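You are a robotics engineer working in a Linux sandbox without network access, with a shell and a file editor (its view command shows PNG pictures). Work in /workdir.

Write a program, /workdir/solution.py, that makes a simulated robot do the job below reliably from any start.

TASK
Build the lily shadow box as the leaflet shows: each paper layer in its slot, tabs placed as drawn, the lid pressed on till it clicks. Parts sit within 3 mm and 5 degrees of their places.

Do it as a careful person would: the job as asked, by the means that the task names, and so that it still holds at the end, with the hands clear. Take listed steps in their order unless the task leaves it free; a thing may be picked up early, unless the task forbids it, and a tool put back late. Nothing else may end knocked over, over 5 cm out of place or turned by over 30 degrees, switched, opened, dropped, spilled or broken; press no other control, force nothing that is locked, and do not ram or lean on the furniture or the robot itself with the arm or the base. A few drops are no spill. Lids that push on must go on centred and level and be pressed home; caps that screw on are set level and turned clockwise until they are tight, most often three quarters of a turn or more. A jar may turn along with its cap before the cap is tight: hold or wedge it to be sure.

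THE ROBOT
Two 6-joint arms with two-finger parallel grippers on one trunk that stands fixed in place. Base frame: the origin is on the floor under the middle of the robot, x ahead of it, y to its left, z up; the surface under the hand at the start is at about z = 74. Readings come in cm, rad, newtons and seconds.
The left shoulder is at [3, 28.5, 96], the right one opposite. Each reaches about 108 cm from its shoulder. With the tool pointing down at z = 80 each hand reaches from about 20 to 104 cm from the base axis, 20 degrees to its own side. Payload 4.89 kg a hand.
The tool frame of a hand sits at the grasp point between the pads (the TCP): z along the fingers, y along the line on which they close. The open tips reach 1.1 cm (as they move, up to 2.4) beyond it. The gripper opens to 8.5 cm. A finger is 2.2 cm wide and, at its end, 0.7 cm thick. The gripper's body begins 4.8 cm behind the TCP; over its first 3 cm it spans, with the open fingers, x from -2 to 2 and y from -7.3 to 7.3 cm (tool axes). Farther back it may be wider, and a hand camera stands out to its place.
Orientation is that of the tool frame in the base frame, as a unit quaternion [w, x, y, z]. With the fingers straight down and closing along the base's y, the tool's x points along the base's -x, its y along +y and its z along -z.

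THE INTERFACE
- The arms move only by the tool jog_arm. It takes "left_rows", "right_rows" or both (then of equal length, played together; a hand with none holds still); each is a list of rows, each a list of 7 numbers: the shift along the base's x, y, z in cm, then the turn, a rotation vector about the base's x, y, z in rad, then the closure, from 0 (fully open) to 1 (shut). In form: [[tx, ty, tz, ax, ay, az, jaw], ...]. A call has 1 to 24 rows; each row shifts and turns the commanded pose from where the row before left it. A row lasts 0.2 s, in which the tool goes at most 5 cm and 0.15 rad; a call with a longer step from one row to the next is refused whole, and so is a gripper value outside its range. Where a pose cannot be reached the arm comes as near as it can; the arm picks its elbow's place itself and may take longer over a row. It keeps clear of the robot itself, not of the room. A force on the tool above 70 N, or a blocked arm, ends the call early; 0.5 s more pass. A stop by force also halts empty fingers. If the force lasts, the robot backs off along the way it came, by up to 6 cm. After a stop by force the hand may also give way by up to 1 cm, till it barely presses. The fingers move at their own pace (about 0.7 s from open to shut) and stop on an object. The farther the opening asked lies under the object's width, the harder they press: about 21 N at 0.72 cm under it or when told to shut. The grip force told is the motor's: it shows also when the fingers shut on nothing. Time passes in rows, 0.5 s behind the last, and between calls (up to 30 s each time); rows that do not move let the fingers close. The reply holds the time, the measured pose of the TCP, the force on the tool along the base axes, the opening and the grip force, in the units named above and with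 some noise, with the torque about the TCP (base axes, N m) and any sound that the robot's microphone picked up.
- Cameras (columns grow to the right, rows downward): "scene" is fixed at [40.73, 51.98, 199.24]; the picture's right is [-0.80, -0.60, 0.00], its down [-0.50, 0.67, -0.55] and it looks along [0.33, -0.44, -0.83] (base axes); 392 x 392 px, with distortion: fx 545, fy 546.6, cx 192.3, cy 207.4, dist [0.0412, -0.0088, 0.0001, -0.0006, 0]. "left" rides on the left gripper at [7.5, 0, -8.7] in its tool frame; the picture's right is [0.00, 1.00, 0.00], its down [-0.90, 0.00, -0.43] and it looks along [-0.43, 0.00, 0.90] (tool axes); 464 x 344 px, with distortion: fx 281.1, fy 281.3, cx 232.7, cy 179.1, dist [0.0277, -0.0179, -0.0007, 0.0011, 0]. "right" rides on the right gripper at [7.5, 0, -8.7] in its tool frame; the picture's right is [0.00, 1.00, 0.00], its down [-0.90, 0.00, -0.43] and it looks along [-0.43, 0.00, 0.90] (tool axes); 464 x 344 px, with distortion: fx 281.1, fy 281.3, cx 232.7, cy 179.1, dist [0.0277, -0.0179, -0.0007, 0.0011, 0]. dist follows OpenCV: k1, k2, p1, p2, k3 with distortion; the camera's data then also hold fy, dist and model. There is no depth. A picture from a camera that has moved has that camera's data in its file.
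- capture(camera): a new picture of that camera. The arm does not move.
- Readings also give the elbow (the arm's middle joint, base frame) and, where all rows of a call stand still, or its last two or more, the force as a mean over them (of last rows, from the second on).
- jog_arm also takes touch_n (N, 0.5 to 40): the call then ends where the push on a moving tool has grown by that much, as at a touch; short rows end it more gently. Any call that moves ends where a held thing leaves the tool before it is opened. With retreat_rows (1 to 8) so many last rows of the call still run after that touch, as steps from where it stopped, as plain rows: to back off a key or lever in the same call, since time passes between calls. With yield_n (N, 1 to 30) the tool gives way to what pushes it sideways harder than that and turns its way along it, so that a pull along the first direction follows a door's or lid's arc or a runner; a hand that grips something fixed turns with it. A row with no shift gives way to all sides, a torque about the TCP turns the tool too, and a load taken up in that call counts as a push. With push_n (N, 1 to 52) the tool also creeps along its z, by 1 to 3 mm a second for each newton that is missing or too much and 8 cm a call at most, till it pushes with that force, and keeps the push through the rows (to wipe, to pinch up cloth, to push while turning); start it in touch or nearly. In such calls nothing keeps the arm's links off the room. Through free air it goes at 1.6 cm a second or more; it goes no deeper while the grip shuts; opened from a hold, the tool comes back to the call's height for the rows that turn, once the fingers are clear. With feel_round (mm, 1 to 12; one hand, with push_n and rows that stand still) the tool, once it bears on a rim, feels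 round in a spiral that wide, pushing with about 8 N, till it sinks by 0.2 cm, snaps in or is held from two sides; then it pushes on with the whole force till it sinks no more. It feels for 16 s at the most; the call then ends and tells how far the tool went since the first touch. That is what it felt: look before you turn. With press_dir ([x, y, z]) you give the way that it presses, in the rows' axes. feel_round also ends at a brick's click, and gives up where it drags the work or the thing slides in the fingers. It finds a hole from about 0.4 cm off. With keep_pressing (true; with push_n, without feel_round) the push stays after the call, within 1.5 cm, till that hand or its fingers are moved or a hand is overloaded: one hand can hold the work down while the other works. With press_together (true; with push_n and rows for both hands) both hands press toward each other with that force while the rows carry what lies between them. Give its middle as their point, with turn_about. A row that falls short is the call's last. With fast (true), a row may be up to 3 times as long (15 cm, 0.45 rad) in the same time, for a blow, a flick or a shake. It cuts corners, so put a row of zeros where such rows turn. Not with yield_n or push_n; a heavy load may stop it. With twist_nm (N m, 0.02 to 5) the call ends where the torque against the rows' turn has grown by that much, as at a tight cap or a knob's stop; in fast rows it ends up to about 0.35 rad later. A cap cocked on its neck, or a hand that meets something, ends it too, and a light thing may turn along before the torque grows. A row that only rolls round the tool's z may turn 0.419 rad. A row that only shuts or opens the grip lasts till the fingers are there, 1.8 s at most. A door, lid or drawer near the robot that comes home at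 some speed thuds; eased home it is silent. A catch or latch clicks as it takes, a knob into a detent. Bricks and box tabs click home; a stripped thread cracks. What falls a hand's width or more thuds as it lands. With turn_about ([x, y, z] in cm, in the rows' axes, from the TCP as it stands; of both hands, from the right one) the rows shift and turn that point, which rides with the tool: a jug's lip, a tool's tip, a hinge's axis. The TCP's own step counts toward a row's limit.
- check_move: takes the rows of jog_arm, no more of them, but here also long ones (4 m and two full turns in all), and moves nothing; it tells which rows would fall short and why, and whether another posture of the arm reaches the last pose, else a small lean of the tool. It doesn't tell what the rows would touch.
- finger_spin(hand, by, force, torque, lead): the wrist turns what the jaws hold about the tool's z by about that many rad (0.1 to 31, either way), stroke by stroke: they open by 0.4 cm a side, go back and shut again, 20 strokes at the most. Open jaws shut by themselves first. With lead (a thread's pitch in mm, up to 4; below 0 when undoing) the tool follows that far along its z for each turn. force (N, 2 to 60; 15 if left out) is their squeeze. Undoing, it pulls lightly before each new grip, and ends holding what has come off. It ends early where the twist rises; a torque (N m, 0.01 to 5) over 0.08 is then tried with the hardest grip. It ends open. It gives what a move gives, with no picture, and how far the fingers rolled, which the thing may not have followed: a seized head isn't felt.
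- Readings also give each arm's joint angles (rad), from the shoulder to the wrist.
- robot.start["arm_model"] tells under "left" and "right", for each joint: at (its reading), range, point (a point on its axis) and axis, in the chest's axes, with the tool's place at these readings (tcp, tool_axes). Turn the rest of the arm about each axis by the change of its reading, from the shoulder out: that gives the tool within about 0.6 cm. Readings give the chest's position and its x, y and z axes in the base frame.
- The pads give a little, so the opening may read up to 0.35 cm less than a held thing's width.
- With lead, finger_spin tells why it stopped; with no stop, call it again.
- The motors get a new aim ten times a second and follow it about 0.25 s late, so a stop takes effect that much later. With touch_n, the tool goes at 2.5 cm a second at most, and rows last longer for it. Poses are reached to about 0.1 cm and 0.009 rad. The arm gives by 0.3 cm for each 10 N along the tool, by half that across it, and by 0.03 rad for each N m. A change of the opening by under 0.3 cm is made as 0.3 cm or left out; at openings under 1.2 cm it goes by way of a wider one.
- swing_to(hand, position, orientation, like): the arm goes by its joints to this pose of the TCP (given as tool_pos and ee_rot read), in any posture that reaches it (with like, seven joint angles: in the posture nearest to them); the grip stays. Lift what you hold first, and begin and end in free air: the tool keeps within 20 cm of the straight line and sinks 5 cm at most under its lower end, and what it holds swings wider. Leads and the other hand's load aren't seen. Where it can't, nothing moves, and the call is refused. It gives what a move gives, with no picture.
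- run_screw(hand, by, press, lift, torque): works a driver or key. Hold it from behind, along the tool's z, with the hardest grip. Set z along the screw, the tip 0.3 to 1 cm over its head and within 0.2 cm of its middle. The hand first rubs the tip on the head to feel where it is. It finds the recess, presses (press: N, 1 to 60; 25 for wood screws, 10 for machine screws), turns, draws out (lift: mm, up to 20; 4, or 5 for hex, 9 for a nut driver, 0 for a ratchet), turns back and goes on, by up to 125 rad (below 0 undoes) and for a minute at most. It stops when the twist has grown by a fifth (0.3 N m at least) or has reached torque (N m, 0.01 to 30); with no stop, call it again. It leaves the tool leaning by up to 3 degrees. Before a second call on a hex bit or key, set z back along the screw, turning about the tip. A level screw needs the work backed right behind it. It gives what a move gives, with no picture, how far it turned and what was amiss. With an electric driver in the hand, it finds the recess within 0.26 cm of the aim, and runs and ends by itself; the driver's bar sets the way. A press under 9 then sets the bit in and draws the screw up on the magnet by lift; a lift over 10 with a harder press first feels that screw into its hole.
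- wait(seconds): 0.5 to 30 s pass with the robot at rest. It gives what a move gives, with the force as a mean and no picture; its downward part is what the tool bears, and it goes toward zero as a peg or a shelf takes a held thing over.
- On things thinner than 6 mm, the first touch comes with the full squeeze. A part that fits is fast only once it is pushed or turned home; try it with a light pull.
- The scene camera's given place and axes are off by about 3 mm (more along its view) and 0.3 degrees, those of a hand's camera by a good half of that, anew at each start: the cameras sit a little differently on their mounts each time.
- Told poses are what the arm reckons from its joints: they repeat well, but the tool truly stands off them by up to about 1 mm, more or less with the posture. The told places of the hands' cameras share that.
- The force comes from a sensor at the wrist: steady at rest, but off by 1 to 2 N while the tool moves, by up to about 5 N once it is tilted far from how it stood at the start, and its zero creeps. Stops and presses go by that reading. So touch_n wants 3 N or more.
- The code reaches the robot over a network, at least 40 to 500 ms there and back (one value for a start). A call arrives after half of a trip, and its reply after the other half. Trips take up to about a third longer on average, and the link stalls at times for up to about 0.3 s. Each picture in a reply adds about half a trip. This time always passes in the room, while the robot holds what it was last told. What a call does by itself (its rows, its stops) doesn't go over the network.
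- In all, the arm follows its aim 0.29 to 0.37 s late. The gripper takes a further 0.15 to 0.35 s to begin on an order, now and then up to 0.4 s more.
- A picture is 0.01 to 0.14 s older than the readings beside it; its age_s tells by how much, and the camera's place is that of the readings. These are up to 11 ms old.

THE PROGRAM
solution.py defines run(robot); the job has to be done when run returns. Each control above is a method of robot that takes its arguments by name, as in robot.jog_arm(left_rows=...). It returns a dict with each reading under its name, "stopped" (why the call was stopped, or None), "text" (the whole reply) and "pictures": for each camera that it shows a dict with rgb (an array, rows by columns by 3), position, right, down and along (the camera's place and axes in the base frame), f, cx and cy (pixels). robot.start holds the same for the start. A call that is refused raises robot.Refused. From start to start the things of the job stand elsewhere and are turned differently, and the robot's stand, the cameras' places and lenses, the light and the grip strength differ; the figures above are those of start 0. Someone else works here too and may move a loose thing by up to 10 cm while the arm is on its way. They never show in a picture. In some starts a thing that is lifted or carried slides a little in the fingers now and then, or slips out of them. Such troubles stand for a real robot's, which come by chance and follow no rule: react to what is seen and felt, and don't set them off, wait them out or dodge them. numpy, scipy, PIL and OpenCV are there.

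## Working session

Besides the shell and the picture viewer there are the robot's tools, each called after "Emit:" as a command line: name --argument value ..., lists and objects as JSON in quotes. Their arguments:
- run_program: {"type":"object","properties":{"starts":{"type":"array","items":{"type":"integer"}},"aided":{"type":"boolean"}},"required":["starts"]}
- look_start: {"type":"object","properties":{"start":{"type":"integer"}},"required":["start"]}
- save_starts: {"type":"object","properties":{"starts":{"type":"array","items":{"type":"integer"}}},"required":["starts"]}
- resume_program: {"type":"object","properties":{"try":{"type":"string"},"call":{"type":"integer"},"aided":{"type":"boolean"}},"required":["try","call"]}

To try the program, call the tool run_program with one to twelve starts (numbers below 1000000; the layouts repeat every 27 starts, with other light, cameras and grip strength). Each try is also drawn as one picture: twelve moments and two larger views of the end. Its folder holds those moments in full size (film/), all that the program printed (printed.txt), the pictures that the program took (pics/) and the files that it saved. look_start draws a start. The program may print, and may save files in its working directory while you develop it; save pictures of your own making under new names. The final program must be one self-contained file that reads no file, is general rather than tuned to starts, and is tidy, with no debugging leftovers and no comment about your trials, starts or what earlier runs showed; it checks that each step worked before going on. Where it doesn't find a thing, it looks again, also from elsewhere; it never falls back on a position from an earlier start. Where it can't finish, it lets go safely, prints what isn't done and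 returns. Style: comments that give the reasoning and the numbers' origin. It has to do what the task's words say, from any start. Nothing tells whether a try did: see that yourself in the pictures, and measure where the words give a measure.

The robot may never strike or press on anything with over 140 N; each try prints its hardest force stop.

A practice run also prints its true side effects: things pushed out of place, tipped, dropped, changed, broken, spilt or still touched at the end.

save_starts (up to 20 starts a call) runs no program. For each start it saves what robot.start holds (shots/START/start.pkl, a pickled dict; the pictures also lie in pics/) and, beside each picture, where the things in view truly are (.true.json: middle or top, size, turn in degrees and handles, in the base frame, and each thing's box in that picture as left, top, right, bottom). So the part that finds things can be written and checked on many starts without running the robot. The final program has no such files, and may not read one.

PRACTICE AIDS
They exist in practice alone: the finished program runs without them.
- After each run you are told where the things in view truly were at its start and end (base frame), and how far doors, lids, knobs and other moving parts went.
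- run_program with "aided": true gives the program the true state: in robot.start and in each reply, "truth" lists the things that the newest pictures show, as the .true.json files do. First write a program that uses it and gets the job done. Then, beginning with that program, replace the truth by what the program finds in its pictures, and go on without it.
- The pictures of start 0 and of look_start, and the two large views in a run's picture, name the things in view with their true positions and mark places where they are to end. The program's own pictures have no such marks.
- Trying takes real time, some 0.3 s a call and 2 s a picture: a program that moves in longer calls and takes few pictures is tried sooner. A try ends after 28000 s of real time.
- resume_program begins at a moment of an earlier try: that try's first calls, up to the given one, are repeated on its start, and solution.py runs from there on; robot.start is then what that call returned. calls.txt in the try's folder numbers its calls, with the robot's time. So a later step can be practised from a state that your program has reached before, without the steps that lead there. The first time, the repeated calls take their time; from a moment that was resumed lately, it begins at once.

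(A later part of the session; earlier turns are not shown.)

```bash
cd /workdir; sed -n 1,370p src/60_job.py
```

```text
# ----------------------------------------------------------------------------------------------
# The job.
# ----------------------------------------------------------------------------------------------
SEATS = [pose(BAND_Z[1] * Z, turn * Z) for turn in (0, np.pi)]      # the lid on the box, either way round


class Rack(Body):
    def __init__(self, T):
        super().__init__(rack_shape(range(4)), T, ON_TABLE)
        self.hand = "left" if T[1, 3] > 0 else "right"
        self.layers = {}                # name: the layer's pose in the rack's frame
        self.pulled = np.zeros(3)       # how far the robot has moved it

    def contents(self):
        return [Body(LAYERS[name], self.T @ T, IN_RACK) for name, T in self.layers.items()]

    def reach(self, places, names, slant=1):
        """The reach to spare in lifting these layers out, with the rack at the places."""
        ways = np.array([T for name in names for T in out_of_rack(name, self.layers[name], slant)])
        return spare_reach(self.hand, on_table(places)[..., None, :, :] @ ways).min(axis=-1)


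class Job:
    def __init__(self, robot):
        self.rig = Rig(robot)
        self.arms = self.rig.arms
        self.box = self.lid = self.table = None
        self.layer = None               # the one that is out of its rack and not yet home
        self.racks, self.built, self.closed = [], [], False

    # ---- what stands where -------------------------------------------------------------------

    def free_arms(self):
        return {name: arm for name, arm in self.arms.items() if not arm.load}

    def bodies(self, but=None):
        """All that is on the table, without one thing and what it holds."""
        held = [arm.load for arm in self.arms.values()]
        bodies = [part for part in (self.lid, self.layer) if part and part is not but and part not in held]
        if but is not self.box:
            bodies += [self.box, *self.layers_in_box()]
        return bodies + [body for rack in self.racks if rack is not but for body in (rack, *rack.contents())]

    def points(self, but=None):
        return np.concatenate([body.points for body in self.bodies(but)])

    def layers_in_box(self):
        return [Body(LAYERS[name], self.box.T @ in_box(name)) for name in self.built]

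    def footprints(self, *things):
        return [(place_of(thing.T), RACK_HALF if thing in self.racks else BAND_HALF) for thing in things]

    def overview(self, higher=0):
        """Pictures of the whole table, two by each free hand."""
        views = []
        for arm in self.free_arms().values():
            arm.other.park()
            arm.set_opening(FULL_OPEN)
            for eye, target in (((58, 30, 120), (79, 28, TABLE_Z)), ((62, 8, 118), (86, 6, TABLE_Z))):
                eye = np.add(eye, (higher, -higher, higher))
                views.append(arm.look(looking(arm.name, eye * (1, arm.side, 1), np.multiply(target, (1, arm.side, 1)))))
            arm.park()
        return views

    def look_round(self, point):
        """Four close pictures of a point, by the nearer free hand."""
        arm = max(self.free_arms().values(), key=lambda arm: arm.side * point[1])
        arm.other.park()
        eyes = point + [(-17, 0, 24), (-2, 17 * arm.side, 25), (9, 0, 28), (-2, -17 * arm.side, 25)]
        return [arm.look(looking(arm.name, eye, point), max(CLEAR_Z, point[2] + 16)) for eye in eyes]

    def survey(self):
        """Find everything, from further viewpoints if need be."""
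        for arm in self.arms.values():
            arm.camera.mount = Guess(np.eye(4), MOUNT)
        views = []
        for higher in (0, 6, -5):
            views += self.overview(higher)
            if self.find_all(views):
                self.table = table_edges(views)
                log('table',self.table)
                for arm in self.arms.values():
                    arm.camera.mount = Guess(arm.camera.mount.T)
                return
        raise Trouble("the box, the lid and two racks with eight layers are not all to be seen")

    def find_all(self, views):
        area = pose((80, 0, TABLE_Z)), (22, 54), np.radians(np.arange(-180, 0, 5))
        self.box = Body(box_shape(), search(box_shape(), views, *area)[0][1], ON_TABLE)
        self.lid = Part("lid", lid_shape(), search(lid_shape(), views, *area)[0][1], SEATS, lid_grips())
        self.racks = [Rack(T) for _, T in search(rack_shape(range(4)), views, *area, count=2, apart=14)]
        # Share the colours out among the places in the racks. The layers of a rack all face one way.
        slots = list(itertools.product(self.racks, range(4)))
        scores = np.array([[[search(LAYERS[name], views, rack.T @ in_rack(place) @ facing, (0.5, 0.5), [0])[0][0]
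                             for facing in FACINGS] for name in TABS] for rack, place in slots])
        colours = linear_sum_assignment(-scores.max(axis=2))[1]
        scores = scores[range(8), colours].reshape(2, 4, 2)
        for (rack, place), colour in zip(slots, colours):
            facing = FACINGS[scores[self.racks.index(rack)].sum(axis=0).argmax()]
            rack.layers[list(TABS)[colour]] = in_rack(place) @ facing
        layers = [layer for rack in self.racks for layer in rack.contents()]
        fit(views, [self.box, self.lid, *self.racks], layers)
        self.face_window(views)
        return scores.max(axis=2).min() > 0.05 and all(b.support > FOUND for b in (self.box, self.lid, *self.racks))

    def face_window(self, views):
        """The box looks alike from both ends, but for the window."""
        vote = window_in_front(views, self.box, self.bodies(but=self.box))
        log('window vote',vote)
        if vote < 0:
            self.box.place(self.box.T @ pose(turn=np.pi * Z), ON_TABLE)

    def find_again(self, thing, views):
        """Fit a thing where it last stood; unless that is sure, also look for it near there, then farther off."""
        last, others = on_table(place_of(thing.T)), self.bodies(but=thing)
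        if thing in self.racks:
            thing.shape = rack_shape([round(T[1, 3] / RACK_PITCH + 1.5) for T in thing.layers.values()])

        def guesses():
            yield last
            for half in (13, 28):
                for _, T in search(thing.shape, views, last, (half, half), np.radians(np.arange(-80, 81, 5)), count=3):
                    if all(gap(T, rack.T)[0] > 10 for rack in self.racks if rack is not thing):
                        yield T

        best, support = last, FOUND
        for T in guesses():
            thing.place(T, ON_TABLE)
            held = thing.contents() if thing in self.racks else self.layers_in_box() if thing is self.box else []
            fit(views, [thing], held + others)
            log('  find',self.nm(thing),place_of(thing.T),'moved %.2f'%gap(last,thing.T)[0],'sup %.2f seen %.0f'%(thing.support,thing.seen),self.err(thing))
            if thing.support > support and thing.seen > 100:
                best, support = thing.T, thing.support
            if support > SURE:
                break
        thing.place(best, ON_TABLE)
        return support > FOUND

    def locate(self, thing, arm):
        """Look at box or rack from where the hand is, else from above, else from all round.
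        Returns whether it stands within 1 cm of where it was thought to."""
        last = thing.T
        if self.find_again(thing, [arm.look()]):
            return gap(last, thing.T)[0] < 1 and gap(last, thing.T)[1] < 0.1
        above = looking(arm.name, last[:3, 3] + (-16, 4 * arm.side, 42), last[:3, 3])
        if not (self.find_again(thing, [arm.look(above)]) or self.find_again(thing, self.overview())):
            raise Trouble("the box or a rack is no longer to be seen")
        return False

    def find_in_slot(self, layer, views):
        """Whether the layer stands in the free slots, either way round, straight or with its sides in
        different ones; if so, it is placed there."""
        scenery = [self.box, *self.layers_in_box()]
        free = [in_box(name)[:3, 3] for name in TABS if name not in self.built]
        poses = [self.box.T @ frame((a + b) / 2, 2 * LAYER_HALF * X + b - a, Z) @ UPRIGHT @ facing for facing in FACINGS
                 for a, b in itertools.product(free, repeat=2) if np.linalg.norm(b - a) < 3.5 * SLOT_PITCH]
        bodies = [Body(layer.shape, T, (0.1, 0.1, 0.1, 0, 0, 0)) for T in poses
                  if tab_shows(layer.name, T, views, scenery) > TAB_SHOWS]
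        for body in bodies:
            fit(views, [body], scenery, reaches=(2, 1.5))
            log('  in slot?',layer.name,'%.2f sup %.2f'%(tab_shows(layer.name, body.prior, views, scenery),body.support),self.off(layer,body.T),'yaw %.0f'%np.degrees(yaw_of(body.T)))
        found = [body for body in bodies if body.support > FOUND]
        if found:
            layer.place(max(found, key=lambda body: body.support).prior)
        return bool(found)

    def fit_fallen(self, part, views, middle, half):
        """Fit a part that may lie anyhow. Returns whether it was found, and where it is likeliest to be."""
        if part is self.layer and self.find_in_slot(part, views):
            return True, part.middle
        scenery = self.bodies(but=part)
        solid = np.concatenate([body.points for body in scenery])
        options = []
        whites = [body for body in (self.box, self.lid) if body is not part]
        guesses = [part.T, *(self.box.T @ T for T in part.homes)]
        for score, T in search_space(part.shape, views, middle, half, scenery, whites, self.table, guesses):
            body = Body(part.shape, T, ANYHOW, T @ pose(part.shape.middle))
            fit(views, [body], scenery)
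            # Nothing lies in the table, in another thing or in the box beside the slots, or hangs in the air.
            near = distances(part.shape.pieces, body.T, solid)
            sunk = TABLE_Z - body.points[over_table(body.points, self.table), 2].min(initial=np.inf)
            overlap = max((near < -0.12).sum() / 60 - 1, 0)     # a fit that is 2 mm off in a rail cuts 60 points
            possible = (-0.5 < near.min(initial=-sunk) < 0.7 and over_table(body.middle, self.table)
                        and distance([cuboid(BOX_INNER, (0, BOX_HEIGHT))], self.box.T, [body.middle]) > 0)
            log('     cand %.2f sup %.2f seen %.0f overlap %.1f'%(score,body.support,body.seen,overlap),possible,self.off(part,body.T))
            # The leaflet's print offers edges and colours of all kinds: on it no fit counts, near it only a sure one.
            shows = body.seen > 60 and score > 0.02 and body.middle[0] < WORK_DEPTH + 8
            options.append(((score + body.support - overlap / 2) * (possible and shows), body, sunk))
        worth, body, sunk = max(options, key=lambda option: option[0])
        log('  fallen',part.name,'%.2f sup %.2f'%(worth,body.support),body.middle,self.off(part,body.T))
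        found = worth > 0 and body.support > (FOUND if body.middle[0] < WORK_DEPTH else SURE)
        if found:
            part.place(shifted(body.T, max(sunk, 0) * Z))
        return found, (body if worth > 0.5 else part).middle

    def find_fallen(self, part):
        """Look for a part near where it last was, then all over the table; first from afar, then closely."""
        area = part.middle[:2], (26, 26)
        part.place(shifted(part.T, (TABLE_Z + RACK_PLATE - part.points[:, 2].min()) * Z))
        views = []
        for higher in (0, 6, -5):
            views += self.overview(higher)
            for thing in (self.box, *self.racks):
                self.find_again(thing, views)
            _, spot = self.fit_fallen(part, views, *area)
            views += self.look_round(spot)
            found, _ = self.fit_fallen(part, views, *area)
            if found and (np.linalg.norm(part.middle - spot) < 8 or higher):
                return
            area = (self.table[0] + 24, 0), (28, 64)
        raise Trouble(f"the {part} is nowhere to be seen")

    def confirm(self, part, views):
        """Whether a part is where it is thought to be; its pose is refined by the views."""
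        part.place(part.T, NEARLY, part.T @ pose(part.shape.middle))
        fit(views, [part], self.bodies(but=part), reaches=(5, 4, 3, 2, 1.5, 1.5))
        log('  confirm',part.name,'%.2f %.0f'%(part.support,part.seen),part.change,self.off(part,part.T))
        return part.support > FOUND - 0.1

    def sight(self, arm, others=(), earlier=()):
        """Fit the arm's load, and other things, in new pictures of both hands and any earlier ones, and
        take the grip as it now is. The load may have swung between the pads, so several angles are
        tried. Returns whether the load was made out."""
        views, part, fits = [*earlier, arm.look(), arm.other.look()], arm.load, []
        if arm.dropped:
            raise Lost
        places = [on_table(place_of(thing.T)) for thing in others]
        scenery = [body for body in self.bodies() if body not in others]
        spread = IN_HAND if arm.grip.working else ANYHOW
        for swing in (0, 0.12, -0.12, 0.25, -0.25, 0.4, -0.4):
            part.place(arm.T @ pose(turn=swing * Y) @ inverse(arm.grip.T), spread, arm.T)
            for thing, T in zip(others, places):
                thing.place(T, ON_TABLE)
            fit(views, [part, *others], scenery)
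            fits.append((part.support, part.T))
            log('  sight',part.name,swing,'%.2f'%part.support,['%.2f'%t.support for t in others],part.change,self.off(part,part.T))
            if part.support > SURE:
                break
        support, T = max(fits, key=lambda option: option[0])
        found = support > FOUND
        if found and support < SURE and part is self.layer:
            found = sideways_support(part.shape, T, views, [*scenery, *others]) < support + 0.12
            log('  not sideways',found)
        if found:
            arm.grip = arm.grip._replace(T=inverse(T) @ arm.T)
        part.place(arm.load_pose)
        return found

    def sight_over_box(self, arm):
        if not self.sight(arm, [self.box]):
            raise Lost

    # ---- carrying layers and the lid, and getting them back when they have fallen ------------

    def go(self, arm, goal, margin=1.5):
        """Up, across and down to the goal, at the least height at which hand and load clear all else.
        Where the way down is narrow, it is felt."""
        if arm.dropped:
            raise Lost
        other, solids = arm.other, gripper_solids(arm.width)
        points = [self.points(), apply(other.T, gripper_skin(round(other.width)))]
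        points = np.concatenate(points + ([apply(other.load_pose, other.load.shape.points)] if other.load else []))

        def clear(T):
            return (arm_clearance(arm.name, solids, T, points) > margin
                    and (not arm.load or clearance(arm.load.shape.solids, T @ inverse(arm.grip.T), points) > margin))

        for height in np.arange(min(arm.T[2, 3], goal[2, 3]) if arm.load else CLEAR_Z, 116, 0.7):
            over = [raised(arm.name, T, height) for T in (arm.T, goal)]
            if all(map(clear, line(arm.name, *over, 1.5, 0.1))):
                break
        else:
            log('  go: no clear height')
            over = [raised(arm.name, T, 108) for T in (arm.T, goal)]
        if all(map(clear, line(arm.name, over[1], goal, 1.5, 0.1))):
            arm.move(*over, goal, shift=3)
        else:
            log('  go: felt')
            arm.move(*over, shift=3)
            arm.move(goal, shift=3, touch_n=15)

    def rake(self, arm, T, way):
        """Press the shut finger tips on a part at T, and draw it along."""
        arm.other.park()
        arm.set_opening(0)
        self.go(arm, shifted(T, 4 * Z))
        arm.move(T, shift=0.5, touch_n=8)
        arm.jog(np.outer([0] * 8 + [1 / 16] * 16, [*way, 0, 0, 0]), push_n=10, press_dir=[0, 0, -1])
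        log('  raked',arm.T[:3,3],arm.force)
        arm.move(raised(arm.name, arm.T, CLEAR_Z))

    def try_grip(self, arm, part, grip):
        """Returns whether the arm has got hold of the part and has eased it free."""
        arm.other.park()
        arm.set_opening(grip.thickness + PLAY)
        self.go(arm, backed(part.T @ grip.T, 6))
        idle = arm.weigh()
        if self.confirm(part, [arm.look()]) and arm.grasp(part, grip, 0.1 if grip.working else 0.35):
            arm.load, arm.grip = part, grip
            # A layer that leans in a rail can jam there. Alone it reads 1.5 N at most, with a rack more.
            stands = part is self.layer and abs(part.T[2, 2]) < 0.2
            if stands:
                part.place(straightened(part))
                arm.move(part.T @ grip.T, shift=0.5, touch_n=12)
            start, free = arm.T, plan_lift(arm.name, part, grip, self.points())
            arm.move(free, shift=0.8, turn=0.08, touch_n=12)
            log('  lift',*step(start,free),arm.width,'stands',stands,'weight %.1f'%(arm.weigh()-idle))
            if gap(arm.T, free)[0] < 0.5 and not (stands and arm.weigh() > idle + 1.6):
                return True
            arm.move(start, shift=0.8, turn=0.08, touch_n=8)
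            arm.release()
        log('  PICK FAILED',arm.width)
        arm.move(raised(arm.name, arm.T, CLEAR_Z + 6))
        return False

    def pick_up(self, part, works):
        """Returns the arm that holds the part, taken as it lay or after it was drawn to a better place."""
        failed, ways = [], []
        for _ in range(12):
            hands, points = self.free_arms(), self.points(but=part)
            cost, hand, grip = plan_pick(part, hands, works, points, failed)
            rake = cost > AWKWARD and plan_rake(part, hands, works, points, self.table, cost - 6 - 2 * len(ways), ways)
            if rake:
                log('  rake: cost %.1f'%cost,rake[0],rake[1][:3,3],rake[2],'lean %.2f'%lean(rake[1]))
                ways.append(rake[2])
                self.rake(self.arms[rake[0]], *rake[1:])
            elif hand:
                log('  pick',part.name,hand,'thick',grip.thickness,'drawback %.1f cost %.1f'%(grip.drawback,cost),grip.T[:3,3],'lean %.2f'%lean(part.T@grip.T))
                failed.append(part.T @ grip.T)
                if self.try_grip(self.arms[hand], part, grip):
                    return self.arms[hand]
            self.find_fallen(part)
        raise Trouble(f"the {part} can't be picked up")

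    def hand_over(self, giver, works):
        part, taker = giver.load, giver.other
        if taker.load:
            raise Lost
        T, grip = plan_hand_over(giver, works, self.points(), self.table)
        log('  hand over',apply(T,part.shape.middle),'lean %.2f %.2f'%(lean(T@giver.grip.T),lean(T@grip.T)),'to',grip.thickness,'%.1f'%grip.drawback,grip.working)
        taker.park()
        self.go(giver, T @ giver.grip.T)
        # From their grips both hands may see a layer edge-on, so the taker first looks from aside.
        middle = apply(T, part.shape.middle)
        taker.set_opening(FULL_OPEN)
        views = [taker.look(looking(taker.name, middle + (x, y * taker.side, z), middle), 107)
                 for x, y, z in ((-22, 15, 11), (6, 24, 15))]
        taker.set_opening(grip.thickness + PLAY + 0.6)
        self.go(taker, backed(T @ grip.T, 12))
        self.sight(giver, earlier=views)        # if it isn't made out, the grip as planned has to do
        taker.move(backed(part.T @ grip.T, 4), shift=2, touch_n=10)
        if not taker.grasp(part, grip):
            log('  HAND OVER FAILED',taker.width)
            raise Lost
        taker.load, taker.grip = part, grip
        giver.release(back=12)
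        giver.park()
        return taker

    def fetch(self, part, rise=None):
        """Get a part that lies anyhow into a working grip; with a rise, into one that reaches so far over
        its home. Returns the arm."""

        def works(hand, grip):
            reaches = (self.reach_over(hand, home @ grip.T, rise) for home in part.homes)
            return grip.working and (rise is None or max(reaches) > 0.3)

        arm = self.pick_up(part, works)
        for _ in range(4):
            if works(arm.name, arm.grip):
```

```bash
cd /workdir; sed -n 370,740p src/60_job.py
```

```text
            if works(arm.name, arm.grip):
                return arm
            arm = self.hand_over(arm, works)
        raise Lost

    def reach_over(self, hand, T, rise):
        return spare_reach(hand, self.box.T @ shifted(T, rise * Z))

    def set_down(self, arm, zones=()):
        """Put the load on a free part of the table, the tool straight down, and let it go."""
        part, tool = arm.load, frame((0, 0, 0), X, -Z)
        points = apply(tool @ inverse(arm.grip.T), part.shape.points)
        tool[:3, 3] = -np.array([*(points.min(axis=0) + points.max(axis=0))[:2] / 2, points[:, 2].min()])
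        half = LID_HALF if part is self.lid and arm.grip.working else (9, 9)     # anything else will tip over
        standing = self.footprints(self.box, *self.racks, *([] if part is self.lid else [self.lid]))
        start = np.array([*apply(arm.load_pose, part.shape.middle)[:2], yaw_of(arm.T)])
        goals = on_table(plan_set_down(arm.name, tool, start, half, standing, list(zones), self.table)) @ tool
        solids, others = gripper_solids(arm.width + 3), self.points()
        goal = next((T for T in goals if arm_clearance(arm.name, solids, T, others, floor=0) > 1.4), goals[0])
        log('  set down',part.name,goal[:3,3])
        arm.other.park()
        self.go(arm, shifted(goal, 2 * Z), margin=2.5)
        for _ in range(2):
            if arm.T[2, 3] > goal[2, 3] + 0.2:
                arm.move(goal, shift=0.5, touch_n=6)
        part.place(arm.load_pose)
        arm.release(play=3, back=8)

    def let_go(self):
        """Empty both hands: what is still held is set down."""
        self.rig.call("wait", seconds=1)
        for arm in self.arms.values():
            if arm.load and not arm.dropped:
                with contextlib.suppress(Lost):
                    if not arm.other.load:
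                        arm.other.release(back=10)
                    self.set_down(arm)
            if arm.load:
                log('LOST',arm.load.name,arm.T[:3,3])
                arm.load.place(arm.load_pose)
            if arm.load or arm.closure == 1:
                arm.release(play=3, back=3)
        for arm in self.arms.values():
            arm.move(raised(arm.name, arm.T, CLEAR_Z + 10))
            arm.park()

    # ---- making room: the arms reach only the near part of the table from straight above -----

    def slide(self, thing, path, grips, lift):
        """Move box or rack along the path, as far as one grip allows. Returns how far it went."""
        hand, grip, count = plan_slide(self.free_arms(), grips, path, self.points(but=thing))
        arm = self.arms[hand]
        log('slide',self.nm(thing),hand,count,len(path),path[0],path[-1])
        arm.other.park()
        arm.set_opening(grip.thickness + PLAY + 0.4)
        arm.travel(raised(hand, backed(thing.T @ grip.T, 16)))
        arm.move(backed(thing.T @ grip.T, 6), shift=2, touch_n=8)
        in_place = self.locate(thing, arm)
        before = place_of(thing.T)
        if in_place and arm.grasp(thing, grip):
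            poses = [shifted(T, lift * Z) @ grip.T for T in [thing.T, *on_table(path[1:count])]]
            arm.follow(poses, touch_n=20)
            arm.move(shifted(arm.T, (poses[-1][2, 3] - lift - arm.T[2, 3]) * Z), shift=0.3)
            thing.place(arm.T @ inverse(grip.T), ON_TABLE)
            arm.release(play=PLAY + 0.4 + grip.thickness - arm.width, back=6)
            self.locate(thing, arm)
        if arm.T[2, 3] < CLEAR_Z:
            arm.move(raised(hand, backed(arm.T, 10)))
        moved = place_of(thing.T) - before
        return np.array([*moved[:2], wrap(moved[2])])

    def clear_lid(self, zones):
        """Set the lid aside if it lies in one of the zones ([(place, half)]), or anyhow but flat on the table."""
        for _ in range(6):
            flat = self.lid.T[2, 2] > 0.99 and self.lid.T[2, 3] < TABLE_Z + 0.5
            if self.closed or flat and min(apart(place_of(self.lid.T), LID_HALF, *zone) for zone in zones) > 1.4:
                return
            # A rack that is yet to be pulled nearer needs room for that, and for the hand at its side.
            later = [(place_of(rack.T) - (3, 0, 0), np.add(RACK_HALF, (7, 3))) for rack in self.racks
                     if rack.layers and rack.reach(place_of(rack.T), rack.layers) < 1]
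            try:
                arm = self.fetch(self.lid)
                self.set_down(arm, zones + later)
                if self.find_again(self.lid, [arm.look()]):
                    continue
            except Lost:
                self.let_go()
            self.find_fallen(self.lid)
        raise Trouble("the lid can't be got out of the way")

    def box_reach(self, places, both):
        """The reach to spare with the parts that are yet to go in over their homes: for one hand, and for
        the layers' own side. It is better if both reach, as either may have to bring a part that has fallen."""
        over = {name: shifted(in_box(name), (RIM_RISE + 2.5) * Z) @ tab_grips(name)[0].T
                for name in TABS if name not in self.built}
        over["lid"], boxes = shifted(SEATS[0], 3 * Z) @ self.lid.grips[0].T, on_table(places)
        spares = np.min([[posture(hand, boxes @ T).spare + 1 for hand in SIDE] for T in over.values()], axis=0)
        own = [spare_reach(rack.hand, boxes @ over[name]) for rack in self.racks for name in rack.layers]
        return np.min([spares.min(axis=0) if both else spares.max(axis=0), *own], axis=0)

    def bring_box(self):
        """Draw the box to where the hands reach it. With layers in it, it is moved only if it has to be."""
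        grips = [grip for grip in box_grips() if all(
            distance(reaching(grip), grip.T, apply(in_box(name), LAYERS[name].points)) > 0 for name in self.built)]
        for _ in range(6):
            start, racks = place_of(self.box.T), self.footprints(*self.racks)
            for both in [False] if self.built else [True, False]:
                if self.box_reach(start, both) > 1.3 and abs(np.cos(start[2])) < 0.6:
                    return
                path = plan_box(start, lambda places: self.box_reach(places, both), racks, self.table)
                if path is not None:
                    break
            else:
                break
            if self.lid not in [arm.load for arm in self.arms.values()]:
                self.clear_lid([(place, BAND_HALF) for place in path[::-2]] + [(path[-1], np.add(BAND_HALF, 2))])
            self.slide(self.box, path, grips, lift=0.5)
        raise Trouble("the box can't be brought within reach")

    def pull_rack(self, rack, path):
        self.clear_lid([(place, RACK_HALF) for place in path[::-2]])
        outer = [grip for grip in rack_grips() if (rack.T @ grip.T)[1, 2] * SIDE[rack.hand] < 0]
        rack.pulled += self.slide(rack, path, outer, lift=0)

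    def bring_rack(self, rack, name):
        """If the layer is out of reach, pull the rack so near that all in it are within."""
        for _ in range(5):
            start = place_of(rack.T)
            if rack.reach(start, [name]) > 0.7:
                return
            others = self.footprints(self.box, *(other for other in self.racks if other is not rack))
            self.pull_rack(rack, plan_drag(start, lambda places: rack.reach(places, rack.layers), others, self.table))
        raise Trouble("a rack can't be brought within reach")

    def put_rack_back(self, rack):
        for _ in range(4):
            if np.hypot(*rack.pulled[:2]) < 2 and abs(rack.pulled[2]) < 0.2:
                return
            start = place_of(rack.T)
            self.pull_rack(rack, fine_path(start, start - rack.pulled))
        raise Trouble("a rack is not back in its place")

    # ---- building ----------------------------------------------------------------------------

    def watch_pose(self, arm):
        """From here a hand sees the rim and, between its open fingers, the face of what is held over it."""
        middle = self.box.T[:3, 3] + BOX_HEIGHT * Z
        return looking(arm.name, middle + (-26, 7 * arm.side, 16), middle + 3 * Z)

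    def calibrate(self):
        """Fit the cameras' mounts to the box as seen with the wrists rolled to several angles."""
        views = []
        for arm in self.arms.values():
            arm.other.park()
            arm.set_opening(FULL_OPEN)
            arm.camera.mount = Guess(np.eye(4), MOUNT)
            for sign in (1, -1):
                views.append(arm.look(raised(arm.name, self.box.T @ frame((2 * sign, 0, 26), sign * X, -Z))))
            views.append(arm.look(self.watch_pose(arm)))
        found = self.find_again(self.box, views)
        for arm in self.arms.values():
            arm.camera.mount = Guess(arm.camera.mount.T)
        if not found:
            raise Trouble("the box is not where it was put")
        self.face_window(views)

    def hold_over_box(self, arm, T):
        """Carry the load to T in the box's frame, and sight both. If the box has been moved, follow it."""
        watcher = arm.other
        for _ in range(4):
            watcher.park()
            self.go(arm, raised(arm.name, self.box.T @ T @ arm.grip.T), margin=2)
            watcher.set_opening(FULL_OPEN)
            watcher.travel(self.watch_pose(watcher))
            last = self.box.T
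            self.sight_over_box(arm)
            if self.box.support > FOUND and gap(last, self.box.T)[0] < 1:
                return
            self.box.place(last)
            self.locate(self.box, watcher)
            self.bring_box()
            if not arm.load:
                raise Lost
        raise Trouble("the box doesn't stay in its place")

    def off_home(self, part, T):
        """How far a part at T is from home, along its own axes, at its worst corners."""
        corners = all_of(*np.transpose(part.shape.solids[0]))
        offs = [apply(inverse(self.box.T @ home) @ T, corners) - corners for home in part.homes]
        return min((off[np.abs(off).argmax(axis=0), range(3)] for off in offs), key=np.linalg.norm)

    def lies_home(self, part):
        return np.abs(self.off_home(part, part.T)).max() < 0.4

    def is_home(self, part):
        """Whether both hands' cameras, from where they are, show the part in its place in the box."""
        views = [arm.look() for arm in self.arms.values()]
        if not self.find_again(self.box, views):
            return False
        home = min((self.box.T @ home for home in part.homes), key=lambda T: gap(T, part.T)[1])
        if part is self.layer:
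            shows = tab_shows(part.name, home, views, [self.box, *self.layers_in_box()])
            log('  home?',part.name,'%.2f'%shows,self.off(part,home))
            return shows > TAB_SHOWS
        part.place(home, (0.4, 0.4, 0.4, 0.005, 0.005, 0.01))
        fit(views, [part], reaches=(6, 4, 3, 2, 1.5, 1.5))
        log('  home?',part.name,'%.2f %.0f'%(part.support,part.seen),self.off_home(part,part.T))
        return part.support > FOUND and self.lies_home(part)

    def take_from_rack(self, rack, name):
        """Returns the arm that has lifted the layer out of its rack."""
        grip = tab_grips(name)[0]
        for _ in range(6):
            self.bring_rack(rack, name)
            arm = self.arms[rack.hand]
            arm.other.park()
            arm.set_opening(grip.thickness + PLAY + 0.4)
            arm.travel(raised(arm.name, backed(rack.T @ rack.layers[name] @ grip.T, 4)))
            if self.locate(rack, arm):
                break
        else:
            raise Trouble("a rack doesn't stay in its place")
        slant = next((slant for slant in (0, 0.3, 0.6) if rack.reach(place_of(rack.T), [name], slant) > 0.7), 1)
        way = [rack.T @ T for T in out_of_rack(name, rack.layers[name], slant)]
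        self.layer = Part(name, LAYERS[name], rack.T @ rack.layers.pop(name), [in_box(name)], layer_grips(name))
        if not arm.grasp(self.layer, grip):
            raise Lost
        arm.load, arm.grip = self.layer, grip
        log('took',name,slant,arm.width)
        arm.move(way[1], shift=1)
        arm.move(way[2], shift=3)
        return arm

    def insert_layer(self, arm):
        """Bring the layer's foot over its slot, feel it in, look whether it is in the right one, and
        lower it till it stands."""
        layer, home = arm.load, arm.load.homes[0]

        def over(rise):
            return self.box.T @ shifted(home, rise * Z) @ arm.grip.T

        def off():
            return self.off_home(layer, arm.load_pose)

        self.hold_over_box(arm, shifted(home, (RIM_RISE + 3.9) * Z))
        for _ in range(6):
            arm.move(over(RIM_RISE + 2.5))
            arm.move(over(RIM_RISE + 0.6), shift=1, touch_n=5)
            self.sight_over_box(arm)
            for _ in range(5):
                log('    off',off())
                if abs(off()[0]) < 0.06 and abs(off()[2]) < 0.1:
                    break
                arm.move(over(RIM_RISE + 0.6), touch_n=8)
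            arm.move(shifted(arm.T, -2.2 * Z), shift=0.3, touch_n=5)
            log('    entered',off(),arm.force)
            self.sight_over_box(arm)
            if off()[1] < RIM_RISE - 0.8 and abs(off()[2]) < 0.35:
                break
            arm.move(shifted(arm.T, (RIM_RISE + 1 - off()[1]) * Z), shift=1)
        else:
            raise Lost
        arm.other.move(backed(arm.other.T, 11))
        for _ in range(4):
            arm.move(over(-0.15), shift=0.6, touch_n=6)
            log('    down',off(),arm.force)
            if off()[1] < 0.3:
                break
        layer.place(arm.load_pose)
        arm.release(play=0.9, back=8)
        arm.set_opening(FULL_OPEN)

    def build_in(self, name):
        rack = next(rack for rack in self.racks if name in rack.layers)
        for _ in range(7):
            with contextlib.suppress(Lost):
                arm = self.fetch(self.layer, RIM_RISE + 2) if self.layer else self.take_from_rack(rack, name)
                self.insert_layer(arm)
                if self.is_home(self.layer):
                    break
            self.let_go()
            self.find_fallen(self.layer)
            if self.lies_home(self.layer):
                break
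        else:
            raise Trouble(f"the {name} layer doesn't go into its slot")
        self.built.append(name)
        self.layer = None

    def press_lid(self, arm):
        """Set the lid on the box, centred and level, and press it home. Returns whether it clicked."""
        seat = max(SEATS, key=lambda T: min(self.reach_over(arm.name, T @ arm.grip.T, 3.5), 2)
                   - 0.1 * abs(posture(arm.name, self.box.T @ T @ arm.grip.T).roll - posture(arm.name, arm.T).roll))

        def over(rise):
            return self.box.T @ shifted(seat, rise * Z) @ arm.grip.T

        def height():
            return arm.T[2, 3] - over(0)[2, 3]

        self.hold_over_box(arm, shifted(seat, 4.7 * Z))
        clicked = False
        for push in (25, 30, 35, 35):       # it snaps at about 15 N
            arm.move(over(3))
            for _ in range(3):
                arm.move(over(1.3), shift=1, touch_n=5)
                self.sight_over_box(arm)
            arm.move(over(1.3))
            for _ in range(3):
                if height() > 0.35:
                    arm.move(over(-0.2), shift=0.3, touch_n=6)
            log('  lid touch',height(),arm.force)
            if height() < 0.5:              # else it stands on the rim, 0.8 cm up
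                arm.jog(np.zeros((10, 6)), push_n=push, press_dir=[0, 0, -1])
                clicked = any(sound in self.rig.reply["text"] for sound in ("snap", "click")) or self.lid_holds(arm)
                log('  lid pressed',height(),arm.force,clicked)
            if clicked:
                self.lid.place(self.box.T @ seat)
                arm.release(play=3, back=8)
                arm.set_opening(FULL_OPEN)
                break
        return clicked

    def lid_holds(self, arm):
        """A light pull: a lid that is fast takes the box's 4.5 N along."""
        start = arm.T
        arm.move(shifted(start, 0.9 * Z), shift=0.3)
        weight = arm.weigh()
        arm.move(shifted(start, 0.4 * Z), shift=0.3, touch_n=10)
        return weight > 3.5

    def close_lid(self):
        for _ in range(7):
            clicked = False
            with contextlib.suppress(Lost):
                clicked = self.press_lid(self.fetch(self.lid, 3))
                if clicked and self.is_home(self.lid):
                    break
            self.let_go()
            self.find_fallen(self.lid)
            if clicked and self.lies_home(self.lid):
                break
        else:
            raise Trouble("the lid doesn't go on")
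        self.closed = True

    def build(self):
        self.survey()
        self.bring_box()
        self.calibrate()
        for name in TABS:
            self.build_in(name)
        self.close_lid()
        for rack in self.racks:
            self.put_rack_back(rack)


def run(robot):
    job = Job(robot)
    try:
        job.build()
    except (Trouble, robot.Refused) as trouble:
        left = [f"{name} layer" for name in TABS if name not in job.built] + ["lid"] * (not job.closed)
        print(f"Not done: {trouble}. Not in place: {', '.join(left) or 'no part'}.")
    job.let_go()
```

```bash
cd /workdir; cat src/40_arm.py; cat src/50_plan.py
```

```text
# ----------------------------------------------------------------------------------------------
# The arms. Link lengths are those of robot.start["arm_model"]; the two arms mirror each other.
# ----------------------------------------------------------------------------------------------
SIDE = {"left": 1.0, "right": -1.0}
ARM_BASE, UPPER_ARM, FOREARM, WRIST_ASIDE, WRIST_LINK, TOOL_LENGTH = (6.0, 42.0, 96.0), 42.5, 39.2, 13.4, 10.0, 24.2
WRIST_RADIUS = 6.5
ROLL_LIMIT = 2.95       # the last joint ends at 3.05
FULL_OPEN = 8.5
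CAMERA = frame((7.5, 0, -8.7), Y, (-0.43, 0, 0.90))     # a hand's camera in its tool frame
CLEAR_Z = 96.0          # an empty hand at this height passes 5 cm over the tabs

Posture = namedtuple("Posture", "spare roll joints")


class Trouble(Exception):
    """Something that keeps the job from going on."""


class Lost(Exception):
    """A thing has left the fingers, or it is no longer known how it lies in them."""


def posture(hand, T):
    """For tool poses, elbow up: the reach to spare (cm, below 0 if out of reach), the last joint's
    angle, and where the three joints of the wrist are."""
    side, z = SIDE[hand], T[..., :3, 2]
    wrist = T[..., :3, 3] - TOOL_LENGTH * z
    wx, wy, wz = np.moveaxis(wrist - np.multiply(ARM_BASE, (1, side, 1)), -1, 0)
    out = np.sqrt(np.maximum(wx ** 2 + wy ** 2 - WRIST_ASIDE ** 2, 1e-6))
    heading = np.arctan2(wy, wx) + side * np.arctan2(WRIST_ASIDE, out)
    c, s = np.cos(heading), np.sin(heading)
    # The wrist's link is square to the tool and lies in the arm's plane.
    pitch = np.arctan2(z[..., 0] * c + z[..., 1] * s, -z[..., 2])
    link = np.stack([np.cos(pitch) * c, np.cos(pitch) * s, np.sin(pitch)], -1)
    span = np.hypot(out - WRIST_LINK * np.cos(pitch), wz - WRIST_LINK * np.sin(pitch))
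    roll = -side * np.arctan2((link * T[..., :3, 1]).sum(-1), -(link * T[..., :3, 0]).sum(-1))
    inner = wrist - WRIST_LINK * link
    joints = np.stack([wrist, inner, inner + side * WRIST_ASIDE * np.stack([-s, c, 0 * c], -1)], -2)
    return Posture(UPPER_ARM + FOREARM - span, roll, joints)


def spare_reach(hand, T):
    """The reach to spare at tool poses; -99 where the wrist can't roll that far."""
    spare, roll, _ = posture(hand, np.asarray(T))
    return np.where(np.abs(roll) < ROLL_LIMIT, spare, -99)


def toward_shoulder(hand, point):
    return unit([*(np.multiply(ARM_BASE, (1, SIDE[hand], 1)) - point)[:2], 0])


def raised(hand, T, height=0):
    """The pose at that height at least, drawn toward the shoulder as far as the reach needs."""
    T = shifted(T, max(height - T[2, 3], 0) * Z)
    inward = toward_shoulder(hand, T[:3, 3])
    for _ in range(80):
        if posture(hand, T).spare < 0.3:
            T = shifted(T, 0.5 * inward)
    return T


def line(hand, start, goal, shift, turn):
    """Poses along a straight line, eased at both ends. The last joint is run from its angle at the
    start to that at the goal, so the wrist never tries to roll through its stop."""
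    side, rolls = SIDE[hand], [posture(hand, T).roll for T in (start, goal)]
    bare = [T @ pose(turn=side * roll * Z) for T, roll in zip((start, goal), rolls)]
    way, swing = step(*bare)
    angle = np.linalg.norm(swing) + abs(rolls[1] - rolls[0])
    count = int(1.25 * max(np.linalg.norm(way) / shift, angle / turn)) + 1
    poses = []
    for t in np.linspace(0, 1, count + 1)[1:]:
        t = 0.5 * t + 0.5 * t * t * (3 - 2 * t)
        T = pose(turn=t * swing) @ bare[0] @ pose(turn=-side * (rolls[0] + t * (rolls[1] - rolls[0])) * Z)
        T[:3, 3] = start[:3, 3] + t * way
        poses.append(T)
    return poses


def backed(T, by):
    """The tool's pose drawn back along its fingers."""
    return T @ pose((0, 0, -by))


def lean(T):
    """Angle between a tool and straight down."""
    return np.arccos(np.clip(-T[..., 2, 2], -1, 1))


def looking(hand, eye, target):
    """Tool pose from which the camera looks at the target, with the fingers above it. The camera is
    at eye, or as much nearer to the shoulder as the reach needs."""
    eyes = eye + np.arange(50)[:, None] * toward_shoulder(hand, eye)
    poses = np.array([frame(eye, Y, target - eye) @ inverse(CAMERA) for eye in eyes])
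    return poses[np.argmax(posture(hand, poses).spare > 0.3)]


class Arm:
    def __init__(self, rig, name):
        self.rig, self.name, self.side = rig, name, SIDE[name]
        self.camera, self.closure = Camera(), 0.0
        self.load = self.grip = None        # the part that it carries, and how it holds that

    @property
    def T(self):
        w, x, y, z = self.rig.reply[self.name + "_ee_rot"]
        return pose(self.rig.reply[self.name + "_tool_pos"], Rotation.from_quat([x, y, z, w]).as_rotvec())

    @property
    def width(self):
        return self.rig.reply[self.name + "_grip_width"]

    @property
    def force(self):
        return np.array(self.rig.reply[self.name + "_contact_force"])

    @property
    def other(self):
        return next(arm for arm in self.rig.arms.values() if arm is not self)

    @property
    def load_pose(self):
        return self.T @ inverse(self.grip.T)

    def look(self, goal=None, height=CLEAR_Z):
        """A picture from where the hand is, or from the goal."""
        if goal is not None:
            self.travel(goal, height)
        picture = self.rig.robot.capture(camera=self.name)["pictures"][self.name]
        return View(picture, self.camera, [(arm.T, arm.width) for arm in self.rig.arms.values()])

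    def jog(self, rows, **options):
        """Play rows of shift and turn; returns why they were stopped, or None."""
        rows = [[*map(float, row), self.closure] for row in rows]
        for first in range(0, len(rows), 24):
            stopped = self.rig.call("jog_arm", **{self.name + "_rows": rows[first:first + 24]}, **options)["stopped"]
            if stopped and "left the tool" in stopped and (self.load or self.other.load):
                raise Lost
            if stopped:
                return stopped
        return None

    def follow(self, poses, **options):
        """Go through the poses, one a row, and come to rest. Returns why the arm was stopped, or None."""
        poses = [self.T, *poses, poses[-1]]
        return self.jog([np.concatenate(step(a, b)) for a, b in zip(poses, poses[1:])], **options)

    def move(self, *goals, shift=4.5, turn=0.14, **options):
        """Go in straight lines through the goals, by at most `shift` cm and `turn` rad a row."""
        poses = [self.T]
        for goal in goals:
            poses += line(self.name, poses[-1], goal, shift, turn)
        return self.follow(poses[1:], **options)

    def travel(self, goal, height=CLEAR_Z, **options):
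        """Up to the height, across, and down to the goal. Returns why the arm was stopped, or None."""
        over = [raised(self.name, T, height) for T in (self.T, goal) if T[2, 3] < height - 0.2]
        return self.move(*over, goal, **options)

    def park(self):
        """Out of the other arm's way and the cameras' view. A load stays over the table."""
        goal = frame((72 if self.load else 52, 42 * self.side, 110), -X, -Z)
        if gap(self.T, goal)[0] > 1:
            self.travel(goal, 107 if self.load else CLEAR_Z)

    def set_opening(self, width):
        closure = float(np.clip(1 - width / FULL_OPEN, 0, 1))
        if closure != self.closure:
            self.closure = closure
            self.jog(np.zeros((1, 6)))
            self.jog(np.zeros((2, 6)))

    def weigh(self):
        """The downward force on the tool, as a mean at rest."""
        self.jog(np.zeros((4, 6)))
        return -self.force[2]

    def grasp(self, part, grip, beyond=0.1):
        """Feel the way to the grip, or so far beyond, and shut on the part; if that fails, back off again."""
        back, opening, goal = self.T, FULL_OPEN * (1 - self.closure), part.T @ grip.T

        def short():
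            return (goal - self.T)[:3, 3] @ goal[:3, 2]

        for _ in range(2):      # the force sensor's noise can pass for a touch
            if short() > 0.15:
                self.move(backed(goal, -beyond), shift=1, touch_n=6)
        if short() < 0.4:
            self.set_opening(0)
            if abs(self.width - grip.thickness) < 0.15 + 0.05 * grip.thickness:
                return True
            self.set_opening(opening)
        self.move(back, shift=2)
        return False

    @property
    def dropped(self):
        return self.load is not None and self.width < 0.4 * self.grip.thickness

    def release(self, play=1.6, back=5):
        """Open by so much, and draw the fingers off what they held."""
        self.load = self.grip = None
        self.set_opening(self.width + play)
        self.move(raised(self.name, backed(self.T, back)), shift=2)


class Rig:
    """The robot with its latest readings."""

    def __init__(self, robot):
        self.robot, self.reply = robot, robot.start
        self.arms = {name: Arm(self, name) for name in SIDE}

    def call(self, control, **arguments):
        self.reply = getattr(self.robot, control)(**arguments)
        return self.reply


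# ----------------------------------------------------------------------------------------------
# Room on the table. A place is (x, y, yaw).
# ----------------------------------------------------------------------------------------------
def on_table(places):
    x, y, yaw = np.moveaxis(np.asarray(places, float), -1, 0)
    c, s, o = np.cos(yaw), np.sin(yaw), np.zeros_like(yaw)
    return np.moveaxis(np.array([[c, -s, o, x], [s, c, o, y], [o, o, o + 1, o + TABLE_Z], [o, o, o, o + 1]]),
                       (0, 1), (-2, -1))


def place_of(T):
    return np.array([T[0, 3], T[1, 3], yaw_of(T)])


def extent(half, yaw):
    """Half the length and width of a rectangle that is turned by yaw."""
    c, s = np.abs(np.cos(yaw)), np.abs(np.sin(yaw))
    return half[0] * c + half[1] * s, half[0] * s + half[1] * c


def apart(places, half, other, other_half):
    """Gap between rectangles, along the axis that parts them best; below 0 where they overlap."""
    dx, dy, turn = np.moveaxis(places - other, -1, 0)
    gaps = []
    for yaw, own, far in ((places[..., 2], half, other_half), (other[2], other_half, half)):
        offsets = dx * np.cos(yaw) + dy * np.sin(yaw), dy * np.cos(yaw) - dx * np.sin(yaw)
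        gaps += [np.abs(d) - a - b for d, a, b in zip(offsets, own, extent(far, turn))]
    return np.max(gaps, axis=0)


def room(places, half, obstacles, table):
    """Least gap of a footprint to the obstacles ([(place, half)]) and to the table's front and side edges."""
    (front, right, left), (hx, hy) = table, extent(half, places[..., 2])
    edges = [places[..., 0] - hx - front, places[..., 1] - hy - right, left - places[..., 1] - hy]
    return np.min(edges + [apart(places, half, *obstacle) for obstacle in obstacles], axis=0)


def leg(a, b, count):
    """Places from a (left out) to b."""
    return a[..., None, :] + (b - a)[..., None, :] * np.linspace(0, 1, count + 1)[1:, None]


def fine_path(*places):
    """Places through the given ones, no more than 0.8 cm and 0.05 rad apart."""
    legs = [leg(a, b, int(max(np.hypot(*(b - a)[:2]) / 0.8, abs(b - a)[2] / 0.05)) + 1)
            for a, b in zip(places, places[1:])]
    return np.concatenate([[places[0]], *legs])


def out_of_rack(name, T, slant):
    """The tool's way with the layer at T out of the rack, in the rack's frame. The reach shrinks with
    height, so past the rail the way may slant to the front, by half the gap between the layers at most."""
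    grip = T @ tab_grips(name)[0].T
    return [grip, shifted(grip, (0, 0, 2.2)), shifted(grip, (0, -slant * RACK_PITCH / 2, LAYER_HEIGHT + 1.5))]


def plan_slide(hands, grips, path, points):
    """The hand and grip that can follow the path farthest, and for how many of its places."""
    options = []
    for hand, grip in itertools.product(hands, grips):
        poses = on_table(path) @ grip.T
        spare, roll, _ = posture(hand, poses)
        able = (spare > 0.7) & (np.abs(np.unwrap(roll)) < ROLL_LIMIT)
        count = np.append(able, False).argmin()
        if count > 1 and spare_reach(hand, backed(poses[0], 6)) > 0 and grip.T[2, 0] > -0.01:   # camera on top
            options.append((-count, grip.drawback - min(spare[:count].min(), 4), hand, grip))
    for count, _, hand, grip in sorted(options, key=lambda option: option[:2]):
        poses, solids = on_table(path[:-count]) @ grip.T, reaching(grip)[2:]
        if min(arm_clearance(hand, solids, T, points) for T in [*poses[::4], poses[-1]]) > 0.6:
            return hand, grip, -count
    raise Trouble("no hand can get hold of the box or a rack")


def plan_drag(start, reach, obstacles, table):
    """The shortest straight way for a rack to a place where reach(places) is ample."""
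    goals = start + all_of(np.arange(-20, 0.1, 1), np.arange(-10, 10.1, 1), (-0.2, 0, 0.2))
    gaps = room(leg(start, goals, 8), RACK_HALF, obstacles, table)
    able = (reach(goals) > 2) & (gaps.min(axis=1) > min(1, room(start, RACK_HALF, obstacles, table) - 0.1))
    cost = np.linalg.norm((goals - start) * (1, 1, 30), axis=1) + 2 * np.maximum(2.5 - gaps, 0).mean(axis=1)
    if not able.any():
        raise Trouble("there is no room to pull the rack within reach")
    return fine_path(start, goals[able][cost[able].argmin()])


def plan_box(start, reach, obstacles, table):
    """A way for the box, if there is one, to a place where reach(places) is ample. That is as far from
    the table's edge as may be, and square to the robot: there the layers' tight fit across the box
    rests on joints that stand still while they go in."""
    skews = np.radians([-30, -15, 0, 15, 30])
    goals = all_of(table[0] + np.arange(7, 26), np.arange(-26, 27, 2), [*(skews - np.pi / 2), *(skews + np.pi / 2)])
    goals[:, 2] = start[2] + wrap(goals[:, 2] - start[2])
    spare, gaps = reach(goals), room(goals, BAND_HALF, obstacles, table)
    worth = (np.minimum(spare, 3) + np.minimum(gaps, 4) + 0.2 * goals[:, 0] - 5 * np.abs(np.cos(goals[:, 2]))
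             - np.linalg.norm((goals - start) * (0.05, 0.05, 0.5), axis=1))
    worth[(spare < 2) | (gaps < 1.5)] = -np.inf
    # The leaflet stands behind, so the box never swings farther back than it stood.
    back = max(start[0] + extent(BAND_HALF, start[2])[0] + 0.2, WORK_DEPTH)
    least = min(0.8, room(start, BAND_HALF, obstacles, table) - 0.1)
    for goal in goals[np.argsort(-worth)[:min(np.isfinite(worth).sum(), 40)]]:
        vias = all_of(np.linspace(start[0], goal[0], 5), (start[1] + goal[1]) / 2 + np.arange(-14, 15, 2),
                      np.linspace(start[2], goal[2], 5))
        paths = np.concatenate([leg(start, vias, 12), leg(vias, goal, 12)], axis=1)
        gaps = room(paths, BAND_HALF, obstacles, table)
        able = (gaps > least).all(axis=1) & (paths[..., 0] + extent(BAND_HALF, paths[..., 2])[0] < back).all(axis=1)
        length = sum(np.linalg.norm((vias - end) * (1, 1, 8), axis=1) for end in (start, goal))
        cost = 0.1 * length + (np.maximum(3 - gaps, 0) ** 2).mean(axis=1)
        if able.any():
            return fine_path(start, vias[able][cost[able].argmin()], goal)
    return None


def plan_set_down(hand, grip, start, half, standing, zones, table):
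    """Places for a part that the hand holds, the best first: free ones, away from the zones and the
    table's edges, and with nothing standing in the way there."""
    goals = all_of(table[0] + np.arange(6, 29, 2), np.arange(-54, 55, 2), np.radians(np.arange(0, 360, 30)))
    goals[:, 2] = start[2] + wrap(goals[:, 2] - start[2])
    gaps = room(goals, half, standing + zones, table)
    spare = spare_reach(hand, on_table(goals) @ shifted(grip, 3 * Z))
    blocked = room(leg(start, goals, 10), half, standing, (0, -99, 99)).min(axis=1) < 1.5
    cost = np.linalg.norm((goals - start) * (1, 1, 3), axis=1) + 20 * blocked
    cost += 10 * np.maximum(5 - gaps, 0) + 5 * np.maximum(4 - spare, 0) + 1e3 * ((gaps < 1.5) | (spare < 0.5))
    return goals[np.argsort(cost)[:400]]
```

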